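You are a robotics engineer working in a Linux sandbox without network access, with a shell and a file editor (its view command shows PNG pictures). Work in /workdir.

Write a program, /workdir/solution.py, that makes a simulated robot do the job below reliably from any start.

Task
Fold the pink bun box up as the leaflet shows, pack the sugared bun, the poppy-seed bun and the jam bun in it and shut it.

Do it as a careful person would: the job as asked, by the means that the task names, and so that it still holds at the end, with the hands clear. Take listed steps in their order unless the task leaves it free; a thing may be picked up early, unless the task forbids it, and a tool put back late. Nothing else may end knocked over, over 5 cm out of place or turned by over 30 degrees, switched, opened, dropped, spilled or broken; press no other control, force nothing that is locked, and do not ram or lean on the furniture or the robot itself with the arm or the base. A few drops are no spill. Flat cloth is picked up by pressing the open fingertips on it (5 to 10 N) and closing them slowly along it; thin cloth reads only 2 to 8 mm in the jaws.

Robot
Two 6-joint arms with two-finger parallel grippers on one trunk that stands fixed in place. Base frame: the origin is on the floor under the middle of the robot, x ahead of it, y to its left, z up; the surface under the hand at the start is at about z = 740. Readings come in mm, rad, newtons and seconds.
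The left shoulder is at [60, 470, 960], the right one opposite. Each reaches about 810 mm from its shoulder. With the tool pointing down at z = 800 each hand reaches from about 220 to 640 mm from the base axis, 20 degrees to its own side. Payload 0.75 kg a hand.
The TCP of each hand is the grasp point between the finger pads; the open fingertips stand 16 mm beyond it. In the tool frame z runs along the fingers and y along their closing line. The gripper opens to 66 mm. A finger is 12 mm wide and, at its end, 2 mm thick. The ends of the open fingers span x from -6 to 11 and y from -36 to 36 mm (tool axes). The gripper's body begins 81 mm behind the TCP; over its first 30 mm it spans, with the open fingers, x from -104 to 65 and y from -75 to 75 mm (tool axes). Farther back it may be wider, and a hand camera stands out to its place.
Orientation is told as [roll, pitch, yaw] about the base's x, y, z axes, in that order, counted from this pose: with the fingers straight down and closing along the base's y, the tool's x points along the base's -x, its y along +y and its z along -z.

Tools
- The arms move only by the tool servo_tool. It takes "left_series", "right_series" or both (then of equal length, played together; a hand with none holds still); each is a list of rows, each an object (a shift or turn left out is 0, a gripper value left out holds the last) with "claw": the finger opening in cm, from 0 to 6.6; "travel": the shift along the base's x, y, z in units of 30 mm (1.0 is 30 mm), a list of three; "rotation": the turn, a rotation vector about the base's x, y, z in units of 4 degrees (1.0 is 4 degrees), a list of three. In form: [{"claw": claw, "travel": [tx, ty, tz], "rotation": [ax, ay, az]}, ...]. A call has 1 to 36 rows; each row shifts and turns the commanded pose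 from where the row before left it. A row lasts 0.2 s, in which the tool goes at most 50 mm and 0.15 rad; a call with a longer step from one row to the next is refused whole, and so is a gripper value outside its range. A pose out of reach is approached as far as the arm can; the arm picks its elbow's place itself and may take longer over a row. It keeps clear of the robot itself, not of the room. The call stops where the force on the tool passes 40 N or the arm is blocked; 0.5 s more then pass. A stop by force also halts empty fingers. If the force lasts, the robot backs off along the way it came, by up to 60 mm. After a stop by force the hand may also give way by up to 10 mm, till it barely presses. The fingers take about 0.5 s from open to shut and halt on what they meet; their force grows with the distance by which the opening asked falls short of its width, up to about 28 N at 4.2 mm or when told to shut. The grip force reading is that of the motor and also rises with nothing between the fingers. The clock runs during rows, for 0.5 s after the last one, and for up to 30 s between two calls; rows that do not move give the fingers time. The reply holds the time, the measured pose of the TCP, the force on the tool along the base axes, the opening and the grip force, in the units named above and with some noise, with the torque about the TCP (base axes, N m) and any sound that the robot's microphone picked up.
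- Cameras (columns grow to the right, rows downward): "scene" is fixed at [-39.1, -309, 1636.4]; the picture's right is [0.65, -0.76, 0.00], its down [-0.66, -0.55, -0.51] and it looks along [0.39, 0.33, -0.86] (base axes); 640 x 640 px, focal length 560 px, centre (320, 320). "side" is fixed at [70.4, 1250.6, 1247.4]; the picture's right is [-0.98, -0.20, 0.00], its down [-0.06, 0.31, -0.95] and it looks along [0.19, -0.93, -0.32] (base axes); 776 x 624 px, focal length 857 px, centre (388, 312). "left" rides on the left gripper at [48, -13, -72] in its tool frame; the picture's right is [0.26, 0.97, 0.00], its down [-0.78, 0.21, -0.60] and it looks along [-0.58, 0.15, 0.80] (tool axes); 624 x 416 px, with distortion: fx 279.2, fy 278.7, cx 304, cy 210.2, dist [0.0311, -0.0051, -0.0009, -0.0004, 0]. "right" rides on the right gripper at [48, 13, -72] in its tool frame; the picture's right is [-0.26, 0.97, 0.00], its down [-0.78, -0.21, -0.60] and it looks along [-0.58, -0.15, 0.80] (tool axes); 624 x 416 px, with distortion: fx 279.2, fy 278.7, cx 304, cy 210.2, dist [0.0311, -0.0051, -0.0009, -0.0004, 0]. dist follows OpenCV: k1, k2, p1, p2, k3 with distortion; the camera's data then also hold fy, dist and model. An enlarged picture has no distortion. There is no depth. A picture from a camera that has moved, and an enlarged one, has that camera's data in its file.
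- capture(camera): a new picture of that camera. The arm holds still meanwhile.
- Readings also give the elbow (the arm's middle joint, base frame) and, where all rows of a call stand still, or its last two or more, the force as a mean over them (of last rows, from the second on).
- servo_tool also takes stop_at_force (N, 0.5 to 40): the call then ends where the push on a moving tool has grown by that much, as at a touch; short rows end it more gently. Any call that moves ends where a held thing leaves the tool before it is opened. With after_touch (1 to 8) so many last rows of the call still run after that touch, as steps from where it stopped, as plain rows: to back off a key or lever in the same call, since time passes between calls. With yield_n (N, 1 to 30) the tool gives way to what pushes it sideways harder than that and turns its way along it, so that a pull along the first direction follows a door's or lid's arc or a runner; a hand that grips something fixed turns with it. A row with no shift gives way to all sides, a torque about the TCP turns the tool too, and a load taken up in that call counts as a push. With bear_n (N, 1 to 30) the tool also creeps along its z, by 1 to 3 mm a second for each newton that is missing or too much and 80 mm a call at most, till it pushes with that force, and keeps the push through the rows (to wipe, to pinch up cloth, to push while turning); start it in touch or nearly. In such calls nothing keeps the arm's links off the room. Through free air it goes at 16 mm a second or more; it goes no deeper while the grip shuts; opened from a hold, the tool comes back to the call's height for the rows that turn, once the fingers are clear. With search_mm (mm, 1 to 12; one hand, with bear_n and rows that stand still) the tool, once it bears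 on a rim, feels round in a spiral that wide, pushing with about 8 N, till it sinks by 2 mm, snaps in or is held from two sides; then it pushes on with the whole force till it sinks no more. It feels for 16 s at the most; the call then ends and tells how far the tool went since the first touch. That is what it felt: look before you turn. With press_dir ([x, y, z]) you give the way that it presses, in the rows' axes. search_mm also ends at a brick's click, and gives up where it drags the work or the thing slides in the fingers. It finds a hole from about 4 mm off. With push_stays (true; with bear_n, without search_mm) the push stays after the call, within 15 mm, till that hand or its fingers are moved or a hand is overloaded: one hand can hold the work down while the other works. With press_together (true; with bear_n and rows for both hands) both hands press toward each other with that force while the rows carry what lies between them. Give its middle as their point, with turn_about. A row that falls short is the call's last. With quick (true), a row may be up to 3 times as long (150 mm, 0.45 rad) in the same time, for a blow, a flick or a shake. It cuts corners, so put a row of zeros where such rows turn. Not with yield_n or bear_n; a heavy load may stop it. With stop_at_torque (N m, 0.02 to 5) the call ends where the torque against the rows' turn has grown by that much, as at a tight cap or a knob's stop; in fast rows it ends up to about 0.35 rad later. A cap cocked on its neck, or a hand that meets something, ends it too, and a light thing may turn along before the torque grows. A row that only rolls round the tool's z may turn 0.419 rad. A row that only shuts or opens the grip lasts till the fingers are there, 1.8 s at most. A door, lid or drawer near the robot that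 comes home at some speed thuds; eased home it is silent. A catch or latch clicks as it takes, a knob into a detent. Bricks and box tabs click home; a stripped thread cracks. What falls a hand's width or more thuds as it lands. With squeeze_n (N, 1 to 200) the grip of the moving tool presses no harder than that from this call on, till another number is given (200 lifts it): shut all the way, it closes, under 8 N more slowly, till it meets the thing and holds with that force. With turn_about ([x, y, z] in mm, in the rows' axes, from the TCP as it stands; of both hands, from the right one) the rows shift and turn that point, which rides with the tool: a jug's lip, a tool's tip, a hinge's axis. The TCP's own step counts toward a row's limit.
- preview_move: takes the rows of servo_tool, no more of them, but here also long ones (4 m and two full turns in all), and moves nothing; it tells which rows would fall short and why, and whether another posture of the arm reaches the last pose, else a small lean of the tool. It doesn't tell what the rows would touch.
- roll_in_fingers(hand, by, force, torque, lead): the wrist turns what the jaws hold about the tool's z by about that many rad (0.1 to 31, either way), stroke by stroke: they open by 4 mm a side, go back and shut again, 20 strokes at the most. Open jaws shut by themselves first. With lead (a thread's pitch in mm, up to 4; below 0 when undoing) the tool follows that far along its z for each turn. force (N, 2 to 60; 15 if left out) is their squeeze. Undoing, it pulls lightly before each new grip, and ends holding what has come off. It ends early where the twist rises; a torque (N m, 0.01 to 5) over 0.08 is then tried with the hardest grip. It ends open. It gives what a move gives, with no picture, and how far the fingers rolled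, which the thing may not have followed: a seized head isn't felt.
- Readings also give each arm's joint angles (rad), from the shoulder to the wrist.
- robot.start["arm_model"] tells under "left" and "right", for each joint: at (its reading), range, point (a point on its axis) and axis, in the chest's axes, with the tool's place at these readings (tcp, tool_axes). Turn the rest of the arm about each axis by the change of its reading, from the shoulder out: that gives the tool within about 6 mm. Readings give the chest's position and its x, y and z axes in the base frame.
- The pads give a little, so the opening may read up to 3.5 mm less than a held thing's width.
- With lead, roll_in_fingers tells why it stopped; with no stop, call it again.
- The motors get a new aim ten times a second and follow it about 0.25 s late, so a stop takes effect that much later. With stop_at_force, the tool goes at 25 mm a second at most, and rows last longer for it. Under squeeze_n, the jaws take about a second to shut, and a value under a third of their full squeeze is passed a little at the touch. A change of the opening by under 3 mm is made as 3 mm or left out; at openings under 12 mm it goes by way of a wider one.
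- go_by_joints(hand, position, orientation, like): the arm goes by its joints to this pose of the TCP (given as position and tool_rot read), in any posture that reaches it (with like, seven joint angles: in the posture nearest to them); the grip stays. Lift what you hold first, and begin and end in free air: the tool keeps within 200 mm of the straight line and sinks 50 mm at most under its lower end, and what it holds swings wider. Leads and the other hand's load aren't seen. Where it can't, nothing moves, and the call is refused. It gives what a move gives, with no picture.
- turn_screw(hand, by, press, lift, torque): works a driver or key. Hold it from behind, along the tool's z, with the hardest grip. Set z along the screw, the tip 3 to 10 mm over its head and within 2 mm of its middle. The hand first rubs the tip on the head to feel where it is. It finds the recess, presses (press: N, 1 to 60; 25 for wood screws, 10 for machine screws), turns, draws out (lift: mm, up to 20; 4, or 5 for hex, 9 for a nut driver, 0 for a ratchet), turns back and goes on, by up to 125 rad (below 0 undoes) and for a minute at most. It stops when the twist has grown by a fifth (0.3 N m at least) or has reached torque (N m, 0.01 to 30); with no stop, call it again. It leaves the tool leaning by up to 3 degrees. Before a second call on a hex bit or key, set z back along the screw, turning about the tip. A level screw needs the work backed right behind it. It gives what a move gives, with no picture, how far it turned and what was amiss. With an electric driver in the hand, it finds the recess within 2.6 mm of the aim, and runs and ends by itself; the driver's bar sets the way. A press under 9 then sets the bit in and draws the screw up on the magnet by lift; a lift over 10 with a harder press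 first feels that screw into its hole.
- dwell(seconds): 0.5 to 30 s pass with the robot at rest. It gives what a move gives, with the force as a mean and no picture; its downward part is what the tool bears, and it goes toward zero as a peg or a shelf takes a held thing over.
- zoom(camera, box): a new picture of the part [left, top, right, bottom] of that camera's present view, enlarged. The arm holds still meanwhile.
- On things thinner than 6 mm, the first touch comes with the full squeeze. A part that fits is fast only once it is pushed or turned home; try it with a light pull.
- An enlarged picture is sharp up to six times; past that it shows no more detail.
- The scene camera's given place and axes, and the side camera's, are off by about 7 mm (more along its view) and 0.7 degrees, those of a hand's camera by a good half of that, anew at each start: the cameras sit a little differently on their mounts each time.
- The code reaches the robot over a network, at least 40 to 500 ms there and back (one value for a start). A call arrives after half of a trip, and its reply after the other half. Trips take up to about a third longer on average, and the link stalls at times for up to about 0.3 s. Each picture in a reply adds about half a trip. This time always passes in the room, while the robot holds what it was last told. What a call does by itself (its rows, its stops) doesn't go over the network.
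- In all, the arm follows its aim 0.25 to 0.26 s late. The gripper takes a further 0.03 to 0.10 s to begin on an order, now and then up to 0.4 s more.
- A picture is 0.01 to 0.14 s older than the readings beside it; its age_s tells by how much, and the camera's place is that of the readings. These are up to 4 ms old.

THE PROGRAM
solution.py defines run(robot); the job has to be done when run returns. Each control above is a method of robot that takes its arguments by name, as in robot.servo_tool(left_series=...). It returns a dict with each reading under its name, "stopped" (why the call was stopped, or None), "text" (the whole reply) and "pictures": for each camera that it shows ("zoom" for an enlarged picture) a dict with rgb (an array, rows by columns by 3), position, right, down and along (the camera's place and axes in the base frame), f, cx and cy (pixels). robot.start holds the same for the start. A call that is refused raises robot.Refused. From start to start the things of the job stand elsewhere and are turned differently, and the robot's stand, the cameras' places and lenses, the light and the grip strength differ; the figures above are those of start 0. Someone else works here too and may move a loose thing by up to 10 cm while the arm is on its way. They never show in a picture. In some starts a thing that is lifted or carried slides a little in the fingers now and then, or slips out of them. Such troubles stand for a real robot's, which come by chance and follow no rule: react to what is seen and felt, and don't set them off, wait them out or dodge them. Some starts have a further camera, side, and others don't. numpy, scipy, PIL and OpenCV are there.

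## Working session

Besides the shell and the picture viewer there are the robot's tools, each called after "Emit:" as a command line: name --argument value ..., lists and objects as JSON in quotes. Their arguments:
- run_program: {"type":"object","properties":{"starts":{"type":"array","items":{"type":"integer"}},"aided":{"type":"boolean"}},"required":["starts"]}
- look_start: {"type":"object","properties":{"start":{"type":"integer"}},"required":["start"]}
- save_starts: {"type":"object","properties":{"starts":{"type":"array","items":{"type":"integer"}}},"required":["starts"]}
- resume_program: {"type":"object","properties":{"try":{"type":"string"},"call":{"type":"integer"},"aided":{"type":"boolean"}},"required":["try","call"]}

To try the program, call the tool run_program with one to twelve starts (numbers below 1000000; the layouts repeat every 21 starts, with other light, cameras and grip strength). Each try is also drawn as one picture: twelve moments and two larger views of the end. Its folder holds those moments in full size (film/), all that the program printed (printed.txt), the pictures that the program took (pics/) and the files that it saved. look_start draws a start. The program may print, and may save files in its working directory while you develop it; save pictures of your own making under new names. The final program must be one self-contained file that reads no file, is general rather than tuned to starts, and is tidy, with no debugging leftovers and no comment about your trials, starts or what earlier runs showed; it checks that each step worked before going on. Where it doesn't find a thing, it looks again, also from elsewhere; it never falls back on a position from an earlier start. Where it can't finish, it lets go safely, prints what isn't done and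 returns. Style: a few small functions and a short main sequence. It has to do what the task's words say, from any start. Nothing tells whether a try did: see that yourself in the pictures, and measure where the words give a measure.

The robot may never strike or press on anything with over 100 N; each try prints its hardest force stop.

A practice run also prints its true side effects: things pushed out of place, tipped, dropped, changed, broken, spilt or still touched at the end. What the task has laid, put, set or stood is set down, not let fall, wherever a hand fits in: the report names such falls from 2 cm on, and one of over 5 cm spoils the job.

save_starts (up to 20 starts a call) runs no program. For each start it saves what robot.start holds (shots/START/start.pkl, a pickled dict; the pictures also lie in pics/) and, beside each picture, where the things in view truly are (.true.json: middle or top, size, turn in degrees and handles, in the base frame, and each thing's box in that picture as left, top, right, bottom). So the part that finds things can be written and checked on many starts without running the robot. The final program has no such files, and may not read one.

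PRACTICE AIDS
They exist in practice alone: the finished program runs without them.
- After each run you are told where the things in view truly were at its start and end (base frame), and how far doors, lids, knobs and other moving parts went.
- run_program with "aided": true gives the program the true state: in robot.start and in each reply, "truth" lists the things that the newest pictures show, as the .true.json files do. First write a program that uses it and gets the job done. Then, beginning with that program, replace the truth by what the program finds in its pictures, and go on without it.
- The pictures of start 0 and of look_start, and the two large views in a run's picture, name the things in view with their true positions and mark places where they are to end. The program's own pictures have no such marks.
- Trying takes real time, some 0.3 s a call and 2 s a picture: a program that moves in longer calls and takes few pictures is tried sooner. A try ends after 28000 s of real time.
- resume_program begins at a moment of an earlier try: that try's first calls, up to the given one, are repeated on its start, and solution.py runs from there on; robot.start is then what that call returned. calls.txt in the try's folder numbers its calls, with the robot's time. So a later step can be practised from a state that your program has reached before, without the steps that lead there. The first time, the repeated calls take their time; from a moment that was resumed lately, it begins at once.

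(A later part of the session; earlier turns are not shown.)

```bash
cd /workdir; cat dev/core.py
```

```text
import gc
from functools import partial
from itertools import product

import cv2
import numpy as np
from scipy.ndimage import map_coordinates
from scipy.optimize import differential_evolution
from scipy.spatial.transform import Rotation

# Lengths are in mm, forces in N; angles are in degrees except for joints and rotation vectors.

TABLE = 740.0
UP = np.array([0.0, 0.0, 1.0])
DOWNWARD = np.diag([-1.0, 1.0, -1.0])


class Trouble(Exception):
    """A step cannot be done or did not work."""


def vec(*values):
    return np.array(values, float)


def unit(v):
    return v / (np.linalg.norm(v, axis=-1, keepdims=True) + 1e-12)


def rotation(v):
    return cv2.Rodrigues(np.asarray(v, float))[0]


def rotvec(R):
    return Rotation.from_matrix(R).as_rotvec()


def about(axis, degrees):
    return rotation(axis * np.radians(degrees))


def sind(degrees):
    return np.sin(np.radians(degrees))


def cosd(degrees):
    return np.cos(np.radians(degrees))


def between(a, b, degrees):
    """The direction that lies so many degrees from a toward b, the two being square to each other."""
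    return a * cosd(degrees) + b * sind(degrees)


def aim(fingers, bulk):
    """The tool's axes for fingers that point one way, with the hand's bulky side toward another."""
    z = unit(fingers)
    x = unit(z * (bulk @ z) - bulk)
    return np.array([x, np.cross(z, x), z]).T


# ---------------------------------------------------------------- arms

LINKS = np.array([[0, 0, 0], [59.55, 0, 299.7], [0, 0, 200], [0, 0, 100], [0, 0, 104.7], [0, 0, 95]])
JOINT_LOW = vec(-3.0, -1.78, 0.1, -3.0, -1.8, -3.0)
JOINT_HIGH = vec(3.0, 1.2, 3.05, 3.0, 2.15, 3.0)
RELAXED = vec(0, 0, 1.5, 0, 1.5, 0)
STIFFNESS = vec(65, 280, 250, 50, 75, 25)
TIP_X, TIP_Z = 3.8, 15.0
CLAW_STEP = 3.3
# The hand as blocks (low and high corner) in the tool's axes, from the point between the fingertips.
HAND = np.array([[[-11, -41, -14], [8, 41, 0]], [[-23, -52, -40], [14, 52, -14]], [[-34, -60, -86], [24, 60, -40]],
                 [[-32, -78, -115], [22, 78, -86]], [[22, -26, -107], [57, 26, -82]], [[-130, -26, -152], [-80, 26, -112]],
                 [[-60, -32, -240], [20, 32, -115]]], float)
HAND_CORNERS = np.array([corner for block in HAND for corner in product(*block.T)])
STAND_FRONT, STAND_TOP = 156, 884


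class Pose:
    """Where the point between the fingertips is to be, with the opening and the push to exert."""

    def __init__(self, tip, R, claw=None, push=(0, 0, 0)):
        self.tip, self.R, self.claw, self.push = np.array(tip, float), R, claw, np.array(push, float)

    def moved(self, shift=(0, 0, 0), claw=None, push=(0, 0, 0)):
        return Pose(self.tip + shift, self.R, self.claw if claw is None else claw, push)

    def drawn_back(self, distance):
        return self.moved(-self.R[:, 2] * distance)

    def toward(self, other, part):
        R = rotation(rotvec(other.R @ self.R.T) * part) @ self.R
        claw = None if None in (self.claw, other.claw) else self.claw + (other.claw - self.claw) * part
        return Pose(self.tip + (other.tip - self.tip) * part, R, claw, self.push + (other.push - self.push) * part)

    def angle_to(self, other):
        return np.degrees(np.linalg.norm(rotvec(other.R @ self.R.T)))

    def clearance(self, points):
        local = (points - self.tip) @ self.R
        return min(np.linalg.norm(local - np.clip(local, *block), axis=1).min() for block in HAND)

    def meets_stand(self, room=0):
        x, _, z = (self.tip + HAND_CORNERS @ self.R.T).T
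        return ((x < STAND_FRONT + room) & (z < STAND_TOP + room)).any()


class Arm:
    """Kinematics of one arm, the errors of its readings, and the give of its joints."""

    def __init__(self, name, reply):
        self.name, self.side = name, 1 if name == 'left' else -1
        self.shoulder = vec(60, 470 * self.side, 960.2)
        self.axes = np.array([[0, 0, -1], [0, 1, 0], [0, 1, 0], [0, 0, -1], [0, 1, 0], [0, 0, -1]], float)
        self.axes[:, 2] *= self.side
        self.error = np.zeros((3, 6))
        self.bias = np.zeros(6)
        self.read(reply)
        self.aim = self.forward(self.q + self.sag(self.q))[:2]
        self.goal = self.pose()

    def read(self, reply):
        R = Rotation.from_euler('xyz', reply[self.name + '_tool_rot']).as_matrix() @ DOWNWARD
        self.reading = np.array(reply[self.name + '_position']), R
        joints = np.delete(reply[self.name + '_joint angles'], 2)
        p, Q, J = self.forward(joints)[:3]
        miss = np.r_[(self.reading[0] - p) / 1000, rotvec(R @ Q.T) * 0.1]
        J = J * vec(1, 1, 1, 0.1, 0.1, 0.1)[:, None]
        self.q = joints + np.linalg.solve(J.T @ J + 0.01 * np.eye(6), J.T @ miss)
        self.width = reply[self.name + '_width']
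        self.force = np.array(reply.get(self.name + '_mean force', reply[self.name + '_wrist_force']))

    def forward(self, q):
        p, R, points, axes = self.shoulder, np.eye(3), [], []
        for axis, angle, link in zip(self.axes, q, LINKS):
            points.append(p)
            axes.append(R @ axis)
            R = R @ rotation(axis * angle)
            p = p + R @ link
        points, axes = np.array(points), np.array(axes)
        return p, R, np.vstack([np.cross(axes, p - points).T / 1000, axes.T]), points

    def inverse(self, p, R, near):
        wrist = p - R[:, 2] * (LINKS[4, 2] + LINKS[5, 2]) - self.shoulder
        far, upper, fore = np.linalg.norm(wrist), np.linalg.norm(LINKS[1]), LINKS[2, 2] + LINKS[3, 2]
        if not 100 < far < upper + fore - 1:
            raise Trouble(f'a pose is out of the {self.name} arm\'s reach')
        heading, slope = np.arctan2(wrist[1], wrist[0]), np.arctan2(np.hypot(*wrist[:2]), wrist[2])
        lift = slope - np.arccos((upper ** 2 + far ** 2 - fore ** 2) / (2 * upper * far))
        lift -= np.arctan2(LINKS[1, 0], LINKS[1, 2])
        dip = slope + np.arccos((fore ** 2 + far ** 2 - upper ** 2) / (2 * fore * far))
        M = (rotation([0, 0, heading]) @ rotation([0, dip, 0])).T @ R
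        a, b, c = np.arctan2(M[1, 2], M[0, 2]), np.arccos(np.clip(M[2, 2], -1, 1)), np.arctan2(M[2, 1], -M[2, 0])
        options = np.array([[heading, lift, dip - lift, a, b, c], [heading, lift, dip - lift, a + np.pi, -b, c + np.pi]])
        options[:, [0, 3, 5]] *= -self.side
        options = near + (options - near + np.pi) % (2 * np.pi) - np.pi
        return options[np.argmin(np.abs(options - near).sum(1))]

    def weight(self, q):
        """Torque of the links' weight about each joint, in N m."""
        p, R, J, points = self.forward(q)
        centres = [(points[1] + points[2]) / 2, (points[2] + points[4]) / 2, points[4] * 0.45 + p * 0.55 - R[:, 0] * 12]
        torque = np.zeros(6)
        for centre, newtons, last in zip(centres, (7.8, 7.8, 8.8), (2, 3, 6)):
            torque[:last] += (np.cross(centre - points, -UP) * J[3:].T).sum(1)[:last] * newtons / 1000
        return torque

    def sag(self, q):
        return self.bias - self.weight(q) * vec(0, 2.1, 3.0, 8, 10, 0) / 1000

    def friction(self, q):
        return (vec(3.5, 3.5, 3.5, 3, 2.5, 5) + np.abs(self.weight(q)) * vec(0, 1.25, 1.6, 0, 0, 0)) / 1000

    def correction(self, q, error=None):
        """Shift and turn from the tool's pose as read to its true one."""
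        error = self.error if error is None else error
        p, _, J, _ = self.forward(q)
        twist = J @ error[0] + np.r_[error[1, 3:] + np.cross(error[1, :3], p - self.shoulder) / 1000, error[1, :3]]
        return twist[:3], rotation(twist[3:] / 1000)

    def pose(self):
        shift, turn = self.correction(self.q)
        R = turn @ self.reading[1]
        return Pose(self.reading[0] + shift + R @ vec(TIP_X, 0, TIP_Z), R, self.width)

    def lag(self):
        return np.linalg.norm(self.pose().tip - self.goal.tip)

    def joints_for(self, pose, near):
        tcp = pose.tip - pose.R @ vec(TIP_X, 0, TIP_Z)
        q = near
        for _ in range(2):
            shift, turn = self.correction(q)
            q = self.inverse(tcp - shift, turn.T @ pose.R, near)
        if (q < JOINT_LOW).any() or (q > JOINT_HIGH).any():
            raise Trouble(f'a pose is beyond the {self.name} arm\'s joints')
        return q

    def posture(self, poses, spare=8):
        """Joints at the first pose from which the arm can follow all the poses with a little to spare, or None."""
        if any(pose.meets_stand() for pose in poses):
            return None
        poses = [pose.moved(unit(pose.tip - self.shoulder) * spare) for pose in poses]
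        for flipped in (False, True):
            try:
                q = self.inverse(poses[0].tip, poses[0].R, RELAXED)
                if flipped:
                    q = (q * vec(1, 1, 1, 1, -1, 1) + vec(1, 1, 1, 2, 1, 2) * np.pi) % (2 * np.pi) - np.pi
                first = q = self.joints_for(poses[0], q)
                for before, pose in zip(poses, poses[1:]):
                    for part in np.linspace(0, 1, 3 + int(before.angle_to(pose) / 12))[1:]:
                        q = self.joints_for(before.toward(pose, part), q)
                return first
            except Trouble:
                continue
        return None

    def reaches(self, poses):
        return self.posture(poses) is not None

    def rows(self, poses):
        """Servo rows through the poses, led ahead by what friction, weight and the push take away."""
        rows, q, lead = [], self.q, np.zeros(6)
        for pose in poses + [poses[-1], None]:
            if pose is None:
                pose, lead = poses[-1], lead * 0
            ahead = self.joints_for(pose, q)
            lead = np.where(np.abs(ahead - q) > 4e-4, np.sign(ahead - q), lead)
            q = ahead
            load = self.forward(q)[2][:3].T @ pose.push / STIFFNESS
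            p, R = self.forward(q + lead * self.friction(q) + self.sag(q) + load)[:2]
            rows.append((p, R))
        claws = [poses[-1].claw] * 3
        for pose in poses[-2::-1]:
            near_start = abs(pose.claw - self.goal.claw) < CLAW_STEP
            claws.append(claws[-1] if abs(pose.claw - claws[-1]) < CLAW_STEP else self.goal.claw if near_start else pose.claw)
        self.goal, self.goal_q = poses[-1], q
        return [(*row, claw) for row, claw in zip(rows, claws[::-1])]


class Hands:
    """Moves both arms along paths of poses."""

    def __init__(self, robot):
        self.robot = robot
        self.arms = {name: Arm(name, robot.start) for name in ('left', 'right')}
        self.clicked = False

    def take(self, reply):
        for arm in self.arms.values():
            arm.read(reply)
        self.clicked |= 'click' in reply['text'].lower()
        return reply

    def place(self, name, pose, near=RELAXED):
        """Go by the joints, which also makes the commanded pose known."""
        arm = self.arms[name]
        q = arm.joints_for(pose, near)
        p, R = arm.forward(q + arm.sag(q))[:2]
        angles = Rotation.from_matrix(R @ DOWNWARD).as_euler('xyz')
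        self.take(self.robot.go_by_joints(hand=name, position=p.tolist(), orientation=angles.tolist(),
                                          like=np.insert(q, 2, 0).tolist()))
        arm.aim, arm.goal = (p, R), pose.moved(claw=arm.goal.claw)

    def sample(self, paths, step, turn):
        """Cut paths with equally many poses into steps that both hands take together."""
        last = {name: self.arms[name].goal for name in paths}
        steps = {name: [] for name in paths}
        for i in range(max(map(len, paths.values()))):
            ahead = {name: path[min(i, len(path) - 1)] for name, path in paths.items()}
            count = 1
            for name, pose in ahead.items():
                pose = ahead[name] = pose.moved(claw=last[name].claw if pose.claw is None else None, push=pose.push)
                count = max(count, np.linalg.norm(pose.tip - last[name].tip) / step, pose.angle_to(last[name]) / turn,
                            abs(pose.claw - last[name].claw) / 22, np.linalg.norm(pose.push - last[name].push) / 5)
            count = int(np.ceil(count - 1e-6))
            for name, pose in ahead.items():
                steps[name] += [last[name].toward(pose, (k + 1) / count) for k in range(count)]
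            last = ahead
        return steps

    def move(self, paths, step=25, turn=6, may_stop=False, **options):
        """Follow the paths, given by hand as a pose or a list of poses."""
        paths = {name: path if isinstance(path, list) else [path] for name, path in paths.items()}
        aims = {name: self.arms[name].rows(poses) for name, poses in self.sample(paths, step, turn).items()}
        series = {name: [] for name in aims}
        for row in zip(*aims.values()):
            shifts = [(p - self.arms[name].aim[0], rotvec(R @ self.arms[name].aim[1].T))
                      for name, (p, R, _) in zip(aims, row)]
            parts = int(max(max(np.linalg.norm(d) / 49, np.linalg.norm(w) / 0.147) for d, w in shifts)) + 1
            for name, (p, R, claw), (d, w) in zip(aims, row, shifts):
                series[name] += [{'travel': (d / 30 / parts).tolist(), 'rotation': (np.degrees(w) / 4 / parts).tolist(),
                                  'claw': float(np.clip(claw / 10, 0, 6.6))}] * parts
                self.arms[name].aim = p, R
        for i in range(0, len(next(iter(series.values()))), 36):
            stopped = self.play({name: rows[i:i + 36] for name, rows in series.items()}, **options)
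            if stopped and may_stop:
                return
            if stopped:
                raise Trouble(stopped)

    def play(self, series, **options):
        """Send rows to the arms. Gives the reason if they were not played out."""
        reply = self.take(self.robot.servo_tool(**{name + '_series': rows for name, rows in series.items()}, **options))
        stopped = reply['stopped'] or ('an arm cannot go where it has to' if 'out of reach' in reply['text'] else None)
        for arm in self.arms.values() if stopped else ():
            arm.aim, arm.goal = arm.forward(arm.q + arm.sag(arm.q))[:2], arm.pose().moved(claw=arm.goal.claw)
        return stopped

    def grip(self, name, claw, squeeze=200):
        self.arms[name].goal.claw = claw
        self.play({name: [{'claw': claw / 10}]}, squeeze_n=squeeze)

    def wait(self, seconds):
        self.take(self.robot.dwell(seconds=seconds))

    def settle(self, paths, within=1.0, **options):
        """Move through free air, then creep up on the last poses until the readings agree."""
        self.move(paths, **options)
        for _ in range(4):
            off = {name: self.arms[name].goal for name in paths if self.arms[name].lag() > within}
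            if not off:
                break
            for name in off:
                arm = self.arms[name]
                arm.bias += np.clip(arm.goal_q - arm.q, -0.01, 0.01) * 0.35
            self.move(off)
```

```bash
cd /workdir; cat dev/rig.py
```

```text
# ---------------------------------------------------------------- moving about the box

OTHER = {'left': 'right', 'right': 'left'}
READY = {name: vec(270, 400 * side, 1020) for name, side in SIDES.items()}
ASIDE = {name: vec(10, 700 * side, 1020) for name, side in SIDES.items()}
LOOKOUTS = {'left': [(290, 220, 1000)], 'right': [(290, -220, 1000), (430, -220, 1000), (330, -350, 1000), (270, -60, 1020)]}
# The angle at which each fold comes to rest when it has been made, and the least that will do.
RESTING = {'front': (88, 68), 'back ear': (90, 68), 'front ear': (92, 70), 'inner': (92, 65), 'outer': (30, 16),
           'wing': (96, 70), 'lid': (90, 84)}
LOCKED = 90, 78
ONE_LAYER, LID_AND_WING, DOUBLE_WALL = 0.9, 4.5, 5.5


def resting(crease):
    return RESTING[crease.removeprefix('left ').removeprefix('right ')]


class Rig:
    """The hands and the eyes, with the moves that all steps share."""

    def __init__(self, robot):
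        self.robot, self.hands = robot, Hands(robot)
        self.arms, self.move, self.eyes = self.hands.arms, self.hands.move, Eyes(self.hands)
        self.platter = self.flat_place = self.packing_place = self.trouble = None
        self.locked = set()

    @property
    def box(self):
        return self.eyes.box

    def drawn_in(self, name, pose):
        """The pose, brought toward the shoulder as far as the arm needs it."""
        arm = self.arms[name]
        inward = unit((arm.shoulder - pose.tip) * [1, 1, 0])
        return next((pose.moved(inward * far) for far in range(0, 200, 10) if arm.reaches([pose.moved(inward * far)])), pose)

    def above(self, name, pose):
        """The pose raised clear of the box's highest edge."""
        return self.drawn_in(name, pose.moved(UP * max(0, self.box.surface()[:, 2].max() + 30 - pose.tip[2])))

    def travel(self, name, pose, back=70, then=()):
        """Go to a pose from above and along the fingers, in a posture that suits the poses to follow."""
        way = [self.above(name, pose.drawn_back(back)), pose.drawn_back(back), pose]
        posture = self.arms[name].posture([*way, *then], 0)
        if posture is None:
            raise Trouble(f'the {name} hand cannot reach its work')
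        self.rise(name)
        self.hands.place(name, way[0], posture)
        self.hands.settle({name: way}, step=30)

    def approach(self, name, pose, back=70, then=()):
        self.travel(name, pose, back, then)
        self.locate(name)

    def rise(self, name, claw=None):
        """Bring a hand to where it can go anywhere by its joints."""
        goal = self.arms[name].goal
        if np.allclose(goal.tip, ASIDE[name]):
            self.hands.place(name, Pose(READY[name], DOWNWARD))
        else:
            self.move({name: self.above(name, goal).moved(claw=claw)}, step=40)

    def station(self, name, tip):
        """Take a free hand to a place high over the table, fingers down and open."""
        if not np.allclose(self.arms[name].goal.tip, tip):
            self.rise(name, 66)
            self.hands.place(name, Pose(tip, DOWNWARD))

    def let_go(self, name, claw=34, back=90):
        """Take the push off, open the fingers if they are shut, and draw them out."""
        goal = self.arms[name].goal
        if goal.push.any():
            self.move({name: goal.moved()})
        if goal.claw < 10:
            self.hands.grip(name, max(claw, self.arms[name].width + 8))
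        if goal.tip[2] < self.box.surface()[:, 2].max() + 25:
            goal = self.arms[name].goal
            self.move({name: [goal.drawn_back(3), self.drawn_in(name, goal.drawn_back(back))]})

    def park(self, *names):
        """Take the hands off the box and out of the scene camera's view."""
        for name in sorted(names, key=lambda name: self.arms[name].goal.claw < 20):
            if not np.allclose(self.arms[name].goal.tip, ASIDE[name]):
                self.let_go(name)
                self.station(name, READY[name])
                self.station(name, ASIDE[name])

    def first_in_reach(self, name, paths):
        """The index of the first of the paths that the arm can follow, well clear of the robot's stand if it can."""
        for room, (index, path) in product((18, 0), enumerate(paths)):
            if not any(pose.meets_stand(room) for pose in path) and self.arms[name].reaches([path[0].drawn_back(70), *path]):
                return index
        raise Trouble(f'the {name} hand cannot reach its work')

    def look(self, name):
        return self.eyes.track(self.eyes.shoot(name))

    def locate(self, name):
        """Look at the box from a hand and from afar, and search for it if it is not where it was."""
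        before, pictures = self.box.place, []
        for camera in (name, 'scene'):
            pictures.append(self.eyes.shoot(camera))
            if self.eyes.track(pictures[-1]):
                return
        estimate = self.eyes.state()
        self.eyes.search(pictures, 112, 40)
        if not any([self.eyes.track(picture) for picture in pictures[::-1]]):
            self.eyes.adopt(*estimate)
            raise Trouble('the box is not to be seen')
        if (np.abs(self.box.place - before) > (15, 15, 8)).any():
            raise Trouble('the box was moved')

    def clamp(self, name, thickness):
        """Shut the fingers, and feel that they have card of the right thickness between them."""
        self.hands.grip(name, 0)
        if not thickness * 0.35 < self.arms[name].width < thickness + 2:
            raise Trouble(f'the {name} fingers miss the card')

    def stays(self, crease):
        return self.box.angles[crease] >= resting(crease)[1]

    def check(self, name, crease, rest=None):
        """See that a crease has stayed folded. What a glance finds amiss is left for a review to settle."""
        expected, least = rest or resting(crease)
        self.eyes.expect(crease, expected, 7)
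        self.eyes.loosen(2, 1)
        before = self.eyes.state()
        pictures = [self.eyes.shoot(camera) for camera in (name, 'scene')]
        self.eyes.search(pictures, 8, 4, [crease])
        if not any([self.eyes.track(picture) for picture in pictures]) or self.box.angles[crease] < least:
            self.eyes.adopt(*before)
            raise Trouble(f'the {crease} does not stay folded')

    def view_from_above(self, name):
        side = SIDES[name]
        self.station(name, vec(290, side * np.clip(side * self.box.place[1] + 120, 20, 340), 1000))
        return self.eyes.shoot(name)

    def overview(self):
        """A picture from each hand and one from afar, with nothing in the way."""
        pictures = []
        for name in SIDES:
            pictures.append(self.view_from_above(name))
            self.park(name)
        return [*pictures, self.eyes.shoot('scene')]

    def review(self, creases):
        """Find the box and some of its folds afresh."""
        pictures, before = self.overview(), self.eyes.state()
        self.eyes.search(pictures, 112, 40, creases)
        if sum([self.eyes.track(picture) for picture in pictures]) < 2:
            self.eyes.adopt(*before)
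            raise Trouble('the box is not to be seen')


def survey(rig):
    """Find the blank, and look at it from several sides with each hand to learn where the hands truly are."""
    eyes = rig.eyes = Eyes(rig.hands)
    for name in SIDES:
        rig.station(name, vec(*LOOKOUTS[name][0]))
    pictures = [eyes.shoot(camera) for camera in ('left', 'right', 'scene')]
    if not all([eyes.find_fingers(picture, 66) for picture in pictures[:2]]):
        raise Trouble('the hand cameras do not show the fingers')
    eyes.search(pictures, 256, 64)
    if not any([eyes.track(picture) for picture in pictures]):
        raise Trouble('the blank is not to be seen')
    for name in SIDES:
        rig.park(OTHER[name])
        look_around(rig, name)
    rig.platter = Platter(list(find_buns(rig, BUN_PLACES).values()))
    ahead = np.clip(rig.box.surface()[:, 0].min() + 60, 353, 360)
    rig.flat_place = roomiest(rig, [(ahead, y, 0) for y in np.linspace(176 + (ahead - 353) * 0.7, 210, 8)], ())
    rig.packing_place = roomiest(rig, [(345, 50, 0), (341, 58, 0), (338, 66, 0)], UPRIGHT)


def look_around(rig, name):
    arm, seen = rig.arms[name], 0
    rig.station(name, vec(*LOOKOUTS[name][0]))
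    for x, y, height, swing, lean in ((-90, 0, 170, -25, 10), (-40, 90, 110, -60, 0), (-60, -60, 90, 3, 25),
                                      (-100, 20, 60, -25, 0), (60, 40, 130, -35, -15)):
        spot = vec(max(rig.box.place[0], 340) + x, rig.box.place[1] + y * arm.side, TABLE + height)
        out = unit((spot - arm.shoulder) * [1, 1, 0])
        views = [Pose(spot - out * back, about(np.cross(out, UP), lean + min(back / 4, 20)) @ about(UP, swing * arm.side) @ DOWNWARD, 66)
                 for back in range(0, 400, 20)]
        view = next((view for view in views if arm.reaches([arm.goal, arm.goal.toward(view, 0.5), view])), None)
        if view:
            rig.move({name: view}, step=45, turn=8)
            seen += rig.look(name)
    if seen < 3:
        raise Trouble(f'the {name} hand does not see the blank')


UPRIGHT = ('front', 'back', 'right outer', 'right top', 'right inner', 'right front ear', 'right back ear')


def roomiest(rig, places, upright):
    """The first place at which the box keeps well clear of the platter, or else the one with the most room."""
    angles = {crease: 90 * (crease in upright) for crease in CREASES}
    return vec(*max(places, key=lambda place: min(33, rig.platter.gap(Box(place, angles).surface()))))


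def pressing(box, name, u, v, swing=0):
    """The pose in which a hand presses on the flat card, leaning to its own side."""
    inward = between(-SIDES[name] * box.v, box.u, swing)
    return Pose(box.at(u, v * SIDES[name], CARD + 2.7), aim(between(-UP, inward, 33), inward), 14)


def hold(rig, name, u):
    """Press the base on the table."""
    poses = [[pressing(rig.box, name, u, *spot)] for spot in ((76, 0), (86, 0), (92, 8), (94, 18))]
    pose, = poses[rig.first_in_reach(name, poses)]
    rig.travel(name, pose.moved(UP * 6))
    rig.move({name: pose.moved(push=-UP * 26)}, step=3)


DRAG_SPOTS = [(30, 84, 0), (30, 84, -25), (30, 84, 25), (30, 135, 0), (20, 135, 25), (0, 200, 0), (0, 200, 25), (-30, 205, 35),
              (30, 0, 0), (30, 0, -25)]


def pull_clear(rig):
    """Where the platter lies on the blank, the right hand holds it while the left pulls the blank from under it."""
    platter, box = rig.platter, rig.box
    depth = -platter.gap(box.surface())
    if depth < 10:
        return
    away = platter.across * np.sign(platter.across @ (box.origin - platter.middle))
    spot = platter.middle - away * 30 - platter.along * 42 - UP * BUN_HEIGHT / 2
    stop = Pose(spot, aim(between(-UP, away, 15), platter.along), 14)
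    rig.travel('right', stop.moved(UP * 8))
    rig.move({'right': stop.moved(push=-UP * 10)}, step=3)
    paths = [[pose, pose.moved(away * (depth + 30))] for pose in (pressing(box, 'left', *spot) for spot in DRAG_SPOTS)]
    first, last = paths[rig.first_in_reach('left', paths)]
    rig.travel('left', first.moved(UP * 6), then=[last])
    rig.move({'left': [first.moved(push=-UP * 15), last.moved(push=away * 8 - UP * 15)]}, step=4)
    rig.eyes.forget(PLACE, vec(10, 10, 6), box.place + last.tip - first.tip)
    rig.park(*SIDES)
    rig.review([])
    if platter.gap(rig.box.surface()) < 0:
        raise Trouble('the blank does not come out from under the platter')


def drag(rig, place, push=7):
    """Slide the blank to a place with a hand on either end."""
    start, spots = rig.box, {}
    for name in SIDES:
        paths = [[pressing(box, name, *spot) for box in (start, Box(place, start.angles))] for spot in DRAG_SPOTS]
        choice = rig.first_in_reach(name, paths)
        spots[name] = DRAG_SPOTS[choice]
        rig.approach(name, paths[choice][0].drawn_back(70), 0, paths[choice])

    def poses(where, height, force):
        return {name: pressing(Box(where, start.angles), name, *spot).moved(UP * height, push=-UP * force)
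                for name, spot in spots.items()}

    def line():
        left, right = (arm.pose().tip for arm in rig.arms.values())
        return (left + right) / 2, np.degrees(np.arctan2(*(left - right)[1::-1]))

    start = rig.box
    rig.hands.settle(poses(start.place, 6, 0))
    rig.move(poses(start.place, 0, push), step=3)
    (middle, heading), reached, target = line(), start.place, place
    for _ in range(3):
        way = [poses(reached + (target - reached) * k / 6, 0, push) for k in range(7)]
        pulls = {name: unit(way[-1][name].tip - way[0][name].tip) * push * 0.5 for name in spots}
        rig.move({name: [step[name].moved(push=pulls[name] - UP * push) for step in way[1:]] for name in spots}, step=8, turn=2)
        now, turn = line()[0], line()[1] - heading
        reached = np.r_[(now + about(UP, turn) @ (start.origin - middle))[:2], start.place[2] + turn]
        rig.eyes.forget(PLACE, vec(8, 8, 4), reached)
        target = target + (place - reached) * 0.8
        if (np.abs(place - reached) < (5, 5, 2)).all() or not all(
                rig.arms[name].reaches([pose]) for name, pose in poses(target, 0, 0).items()):
            break
    rig.move(poses(reached, 8, 0))
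    rig.move({name: pose.drawn_back(90) for name, pose in poses(reached, 8, 0).items()})
    for name in SIDES:
        rig.locate(name)
    rig.park(*SIDES)


def wall_grip(box, wall, claw):
    """The pose in which a hand has the standing front wall or a locked side wall between its fingers."""
    if wall == 'front':
        return Pose(box.at(-53, 58, 37), aim(between(between(box.u, -UP, 91), -box.v, 33), -box.v), claw)
    return Pose(box.at(-12, 102.8 * SIDES[wall], 42), aim(between(-UP, box.u, 15), -box.u), claw)


def take_wall(rig, name, wall, push=0):
    rig.approach(name, wall_grip(rig.box, wall, 50).drawn_back(50), 30)
    pose = wall_grip(rig.box, wall, 42)
    rig.hands.settle({name: pose})
    rig.clamp(name, ONE_LAYER if wall == 'front' else DOUBLE_WALL)
    rig.move({name: pose.moved(claw=0, push=-UP * push)})
    if wall == 'front':
        rig.eyes.expect('front', 90, 1.5)


def carry(rig, place):
    """Slide the box to a place by a wall, with the left hand if that reaches."""
    wall = min(rig.locked, default='front')
    ends = [wall_grip(box, wall, 0).drawn_back(far) for far in (80, 0) for box in (rig.box, Box(place, rig.box.angles))]
    name = 'left' if wall != 'right' or rig.arms['left'].reaches(ends) else 'right'
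    take_wall(rig, name, wall)
    start = rig.box
    path = [wall_grip(Box(start.place + (place - start.place) * k / 4, start.angles), wall, 0) for k in range(1, 5)]
    rig.hands.settle({name: path}, step=10, turn=3)
    rig.eyes.forget(PLACE, vec(4, 4, 3), place)
    rig.let_go(name, 40, 70)
    rig.locate(name)
    rig.park(name)


def arrange(rig, slide, place, within):
    """Bring the box to a working place, unless it is near enough. After trouble it has to be nearer."""
    for share in (0.5 if rig.trouble else 1, 1, 1, 1, 1):
        if (np.abs(rig.box.place - place) < vec(*within) * share).all():
            return
        slide(rig, place)
    raise Trouble('the box does not slide into place')
```

```bash
cd /workdir; grep -h "heard" runs/10[23]*/trace.txt runs/098*/trace.txt | sed -E 's/.*heard/heard/' | sort | uniq -c | sort -rn | head -20; cat dev/lid.py
```

```text
     67 heard: click, click


# ---------------------------------------------------------------- packing

# Each bun's place in the box, with the hand's pitch and its lean away from the nearer side wall.
BUN_PLACES = {'sugared': (15, 56, 18, 16), 'poppy-seed': (15, -56, 18, -15), 'jam': (-3, 0, 12, 3)}
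BUN_DEPTH = 6


def find_buns(rig, wanted):
    """Look over the table from one place after another until the wanted buns have been seen."""
    found = {}
    for tip in LOOKOUTS['right']:
        rig.station('right', vec(*tip))
        for camera in ('right', 'scene'):
            picture = rig.eyes.shoot(camera)
            plan = Plan(picture, rig.eyes.view(picture), TABLE + PLATTER)
            rims = plan.rims()
            for kind, top in plan.tops().items():
                if (rims * top).max() > 0.4:
                    found.setdefault(kind, plan.best(rims * top))
            if all(kind in found for kind in wanted):
                return found
    raise Trouble('a bun is not to be seen')


def see_bun(rig, kind, centre):
    """Where the bun is, seen from close above, or None if it is not about there."""
    picture = rig.eyes.shoot('right')
    plan = Plan(picture, rig.eyes.view(picture), centre[2] - BUN_HEIGHT / 2)
    fit = plan.circles() * (plan.tops()[kind] > 0.3) * (np.linalg.norm(BUN_GRID[..., :2] - centre[:2], axis=2) < 30)
    return plan.best(fit) if fit.max() > 0.5 else None


def bun_pose(centre, ahead, pitch, lean=0):
    R = aim(between(between(-UP, np.cross(UP, ahead), lean), ahead, pitch), -ahead)
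    return Pose(centre + R[:, 2] * BUN_DEPTH, R, 66)


def bun_route(box, kind, grasp):
    """From a grasp, low over the table and round the lid's wing, to the bun's place in the box."""
    u, v, pitch, lean = BUN_PLACES[kind]
    tilt = np.hypot(lean, pitch - np.degrees(np.arccos(-grasp.R[2, 2])))
    down = bun_pose(box.at(u, v, CARD + BUN_HEIGHT / 2 + 1 + 18 * sind(tilt)), vec(1, 0, 0), pitch, lean)
    lifted = grasp.moved(UP * 12).drawn_back(28)
    aside = lifted.moved((0, min(0, box.origin[1] - 250 - lifted.tip[1]), 0))
    over = [Pose(tip, down.R) for tip in (box.origin + (25, -250, 50), box.origin + (-8, -175, 88), box.at(u - 16, v, 88))]
    route = [grasp.moved(UP * 12), lifted, aside, *over, down.drawn_back(50), down.drawn_back(14), down]
    return [pose.moved(claw=0) for pose in route]


def choose_grasp(rig, kind, buns):
    """Where the box has to stand, and the hand's heading and pitch, for the most room round a bun."""
    rim = np.array([between(vec(24, 0, 0), vec(0, 24, 0), angle) + UP * 6 for angle in range(0, 360, 20)])
    others = [centre + rim for other, centre in buns.items() if other != kind]
    box, options = Box(rig.packing_place, rig.box.angles), []
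    for shift in (0, 130):
        walls = box.surface() + vec(0, shift, 0)
        for yaw, pitch in product(range(-70, 36, 15), (5, 12, 18, 25, 32, 38)):
            grasp = bun_pose(buns[kind], about(UP, yaw)[:, 0], pitch)
            path = [grasp, *bun_route(box, kind, grasp)]
            near = [grasp, grasp.drawn_back(80), *(path[2].toward(path[3], part) for part in (0, 0.3, 0.6))]
            room = min(min(pose.clearance(walls) - 6, pose.clearance(np.vstack([walls, *others])), 10) for pose in near)
            merit = room - abs(pitch - BUN_PLACES[kind][2]) / 5 - abs(yaw - 10) / 40 - shift / 40
            options.append((merit, path, box.place + (0, shift, 0), (about(UP, yaw)[:, 0], pitch)))
    options.sort(key=lambda option: -option[0])
    return options[rig.first_in_reach('right', (option[1] for option in options))][2:]


def set_down(rig, pose):
    """Lower the bun until it stands, open the fingers a little and draw them out."""
    arm = rig.arms['right']
    rig.move({'right': pose}, step=3)
    rig.hands.grip('right', min(arm.width + 10, 66))
    rig.move({'right': [arm.goal.drawn_back(25), arm.goal.drawn_back(70).moved(UP * 15)]}, step=10)


def deliver(rig, kind, grasp):
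    """Carry the gripped bun into the box; if the box is not as it should be, take it back."""
    way = bun_route(Box(rig.packing_place, rig.box.angles), kind, grasp)[:4]
    rig.move({'right': way}, step=15, turn=5)
    try:
        arrange(rig, carry, rig.packing_place, (10, 10, 5))
        way += bun_route(rig.box, kind, grasp)[4:6]
        rig.move({'right': way[4:]}, step=15, turn=5)
        rig.locate('right')
    except Trouble:
        rig.move({'right': way[::-1]}, step=15, turn=5)
        set_down(rig, grasp.moved(claw=0))
        raise
    route = bun_route(rig.box, kind, grasp)
    rig.hands.settle({'right': route[5:-1]}, step=10)
    set_down(rig, route[-1])


def pack_bun(rig, kind):
    buns, arm = find_buns(rig, [kind]), rig.arms['right']
    if (np.abs((buns[kind] - rig.box.origin) @ rig.box.R)[:2] < (40, 90)).all():
        return
    if rig.platter.gap(buns[kind]) > 15:
        buns[kind] -= UP * PLATTER
    place, hand = choose_grasp(rig, kind, buns)
    arrange(rig, carry, place, (8, 8, 4))
    grasp = bun_pose(buns[kind], *hand)
    rig.travel('right', grasp.drawn_back(50).moved(UP * 10), 20, bun_route(Box(rig.packing_place, rig.box.angles), kind, grasp))
    centre = see_bun(rig, kind, buns[kind])
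    if centre is None:
        raise Trouble(f'the {kind} bun was moved')
    grasp = bun_pose(centre, *hand)
    rig.hands.settle({'right': [grasp.drawn_back(35), grasp]}, step=10)
    rig.hands.grip('right', 0, 3.5)
    rig.hands.wait(1)
    if arm.width < 38:
        raise Trouble(f'the {kind} bun is not in the fingers')
    deliver(rig, kind, grasp)
    rig.move({'right': arm.goal.moved(claw=66)})
    packed = see_bun(rig, kind, rig.box.at(*BUN_PLACES[kind][:2], CARD + BUN_HEIGHT / 2))
    rig.move({'right': Pose(rig.box.at(-18, -190, 110), arm.goal.R)}, step=35)
    if packed is None:
        raise Trouble(f'the {kind} bun is not in the box')


# ---------------------------------------------------------------- shutting

LID_BACK, LID_TILT = -6, 52
# The lid's and the tuck's angles while the tuck is led in behind the front wall.
TUCK_IN = [(LID_TILT, angle) for angle in (*range(0, 114, 14), 118)] + [(56, 118), (60, 118), (64, 116), (68, 112)]


def wing_path(box, side):
    out, lid = box.v * SIDES[side], box.turns[NAMES.index('lid')]
    hinge = box.on('lid', 115.4 + 70, 98 * SIDES[side])
    return roll_path(hinge, out, lid[:, 2], between(-lid[:, 0], -out, 80), lid[:, 0], 42)


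def lid_clamp(box, side, angle, along=70, across=70, off=2):
    """The jaws have the lid between them, coming from one side."""
    box = box.folded({'lid': angle})
    return Pose(box.on('lid', 115.4 + along, across * SIDES[side], off), wing_path(box, side)[0].R, 0)


def roll_wing(rig, side):
    rig.look(side)
    path = wing_path(rig.box, side)
    rig.hands.settle({side: path[0]})
    rig.move({side: path[1:]}, step=10)


def take_right_wing(rig, lid, push):
    """Lay the right wing against the lid and keep both in the jaws."""
    path = wing_path(rig.box, 'right')
    rig.travel('right', path[0].drawn_back(45), 20, path + [lid_clamp(rig.box, 'right', angle) for angle in (0, 30, 60)])
    roll_wing(rig, 'right')
    rig.clamp('right', LID_AND_WING)
    rig.move({'right': lid_clamp(rig.box, 'right', lid).moved(push=-UP * push)})
    rig.eyes.expect('right wing', 172, 2)


def fold_wings(rig):
    """Each hand steadies the lid while the other folds a wing. The right hand keeps its hold."""
    def steady(angle):
        return lid_clamp(rig.box, 'left', angle, 92, 84, 0)

    rig.approach('left', steady(rig.box.angles['lid']).drawn_back(85).moved(claw=50), 20, wing_path(rig.box, 'left'))
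    rig.hands.settle({'left': steady(rig.box.angles['lid']).moved(claw=40)})
    rig.clamp('left', ONE_LAYER)
    rig.move({'left': [steady(LID_BACK), steady(LID_BACK).moved(push=-UP * 6)]}, step=5)
    rig.eyes.expect('lid', LID_BACK, 3)
    take_right_wing(rig, LID_BACK, 6)
    rig.let_go('left', 40, 85)
    rig.hands.settle({'left': wing_path(rig.box, 'left')[0].drawn_back(45)}, step=12)
    roll_wing(rig, 'left')
    rig.hands.wait(4)
    goal, box = rig.arms['left'].goal, rig.box
    rig.move({'left': [goal.moved(-box.u * 15, 50), *(goal.moved(box.v * far - box.u * 24, 66) for far in (20, 90))]}, step=10)
    rig.check('left', 'left wing')


def tuck_pose(box, lid, tuck, gap=0):
    """The shut fingers touch the tuck's outer face."""
    box, R = box.folded({'lid': lid, 'tuck': tuck}), aim(between(-UP, box.u, 11), -box.u)
    normal = -box.turns[NAMES.index('tuck')][:, 2]
    return Pose(box.on('tuck', 220 + 38, -10, -CARD / 2 - gap - 4.9 * abs(normal @ R[:, 0])), R, 0, -normal * tuck / 50)


def lead_tuck_in(rig):
    """The right hand brings the lid down while the left bends the tuck in behind the front wall and takes the lid over."""
    box = rig.box
    rig.station('left', READY['left'])
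    rig.move({'right': [lid_clamp(box, 'right', angle) for angle in np.linspace(box.angles['lid'], LID_TILT, 5)]}, step=8, turn=4)
    rig.eyes.expect('lid', LID_TILT - 1, 3)
    rig.eyes.expect('back', 91, 1)
    rig.eyes.loosen(6, 3)
    rig.approach('left', tuck_pose(box, LID_TILT, 0, 25).moved(UP * 20), 20, [tuck_pose(box, *row) for row in TUCK_IN])
    box = rig.box
    for lid, tuck in TUCK_IN:
        pose = tuck_pose(box, lid, tuck)
        rig.move({'left': pose, 'right': lid_clamp(box, 'right', lid).moved(push=-pose.push)}, step=8, turn=4)
        if rig.arms['left'].lag() > 16:
            raise Trouble('the tuck does not bend in')
    rig.move({'left': [pose.moved(-box.u * 15), pose.moved(UP * 60 - box.u * 25), lid_press(box, lid, 50)],
              'right': rig.arms['right'].goal.moved()}, step=12)
    rig.eyes.expect('lid', lid - 1, 3)
    rig.eyes.expect('tuck', 105, 5)
    rig.eyes.loosen(8, 4)
    rig.locate('left')
    rig.move({'left': lid_press(rig.box, rig.box.angles['lid'], 1)}, step=8)
    rig.hands.grip('right', 12)
    rig.move({'right': rig.arms['right'].goal.drawn_back(90)}, step=8)


def lid_press(box, lid, gap=0, push=0):
    box, R = box.folded({'lid': lid}), aim(between(-UP, box.u, 11), -box.u)
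    return Pose(box.on('lid', 115.4 + 88, 0, -CARD / 2 - gap), R, 0, -UP * push)


def press_lid(rig):
    """The left hand presses the lid shut."""
    box = rig.box
    for lid, push in ((72, 0), (78, 1), (84, 2), (89, 3), (90, 5), (90, 8)):
        rig.move({'left': lid_press(box, lid, 0, push)}, step=4)
        if rig.arms['left'].lag() > 16:
            raise Trouble('the lid does not go down')
    rig.hands.wait(10)
    rig.move({'left': [lid_press(box, 90, 5), lid_press(box, 90, 80), lid_press(box, 90, 90).moved(claw=66)]}, step=10)
    rig.hands.wait(5)
    for crease in ('tuck', 'left wing', 'right wing'):
        rig.eyes.expect(crease, 92, 1)
    rig.eyes.loosen(4, 2)
    rig.check('left', 'lid')
```

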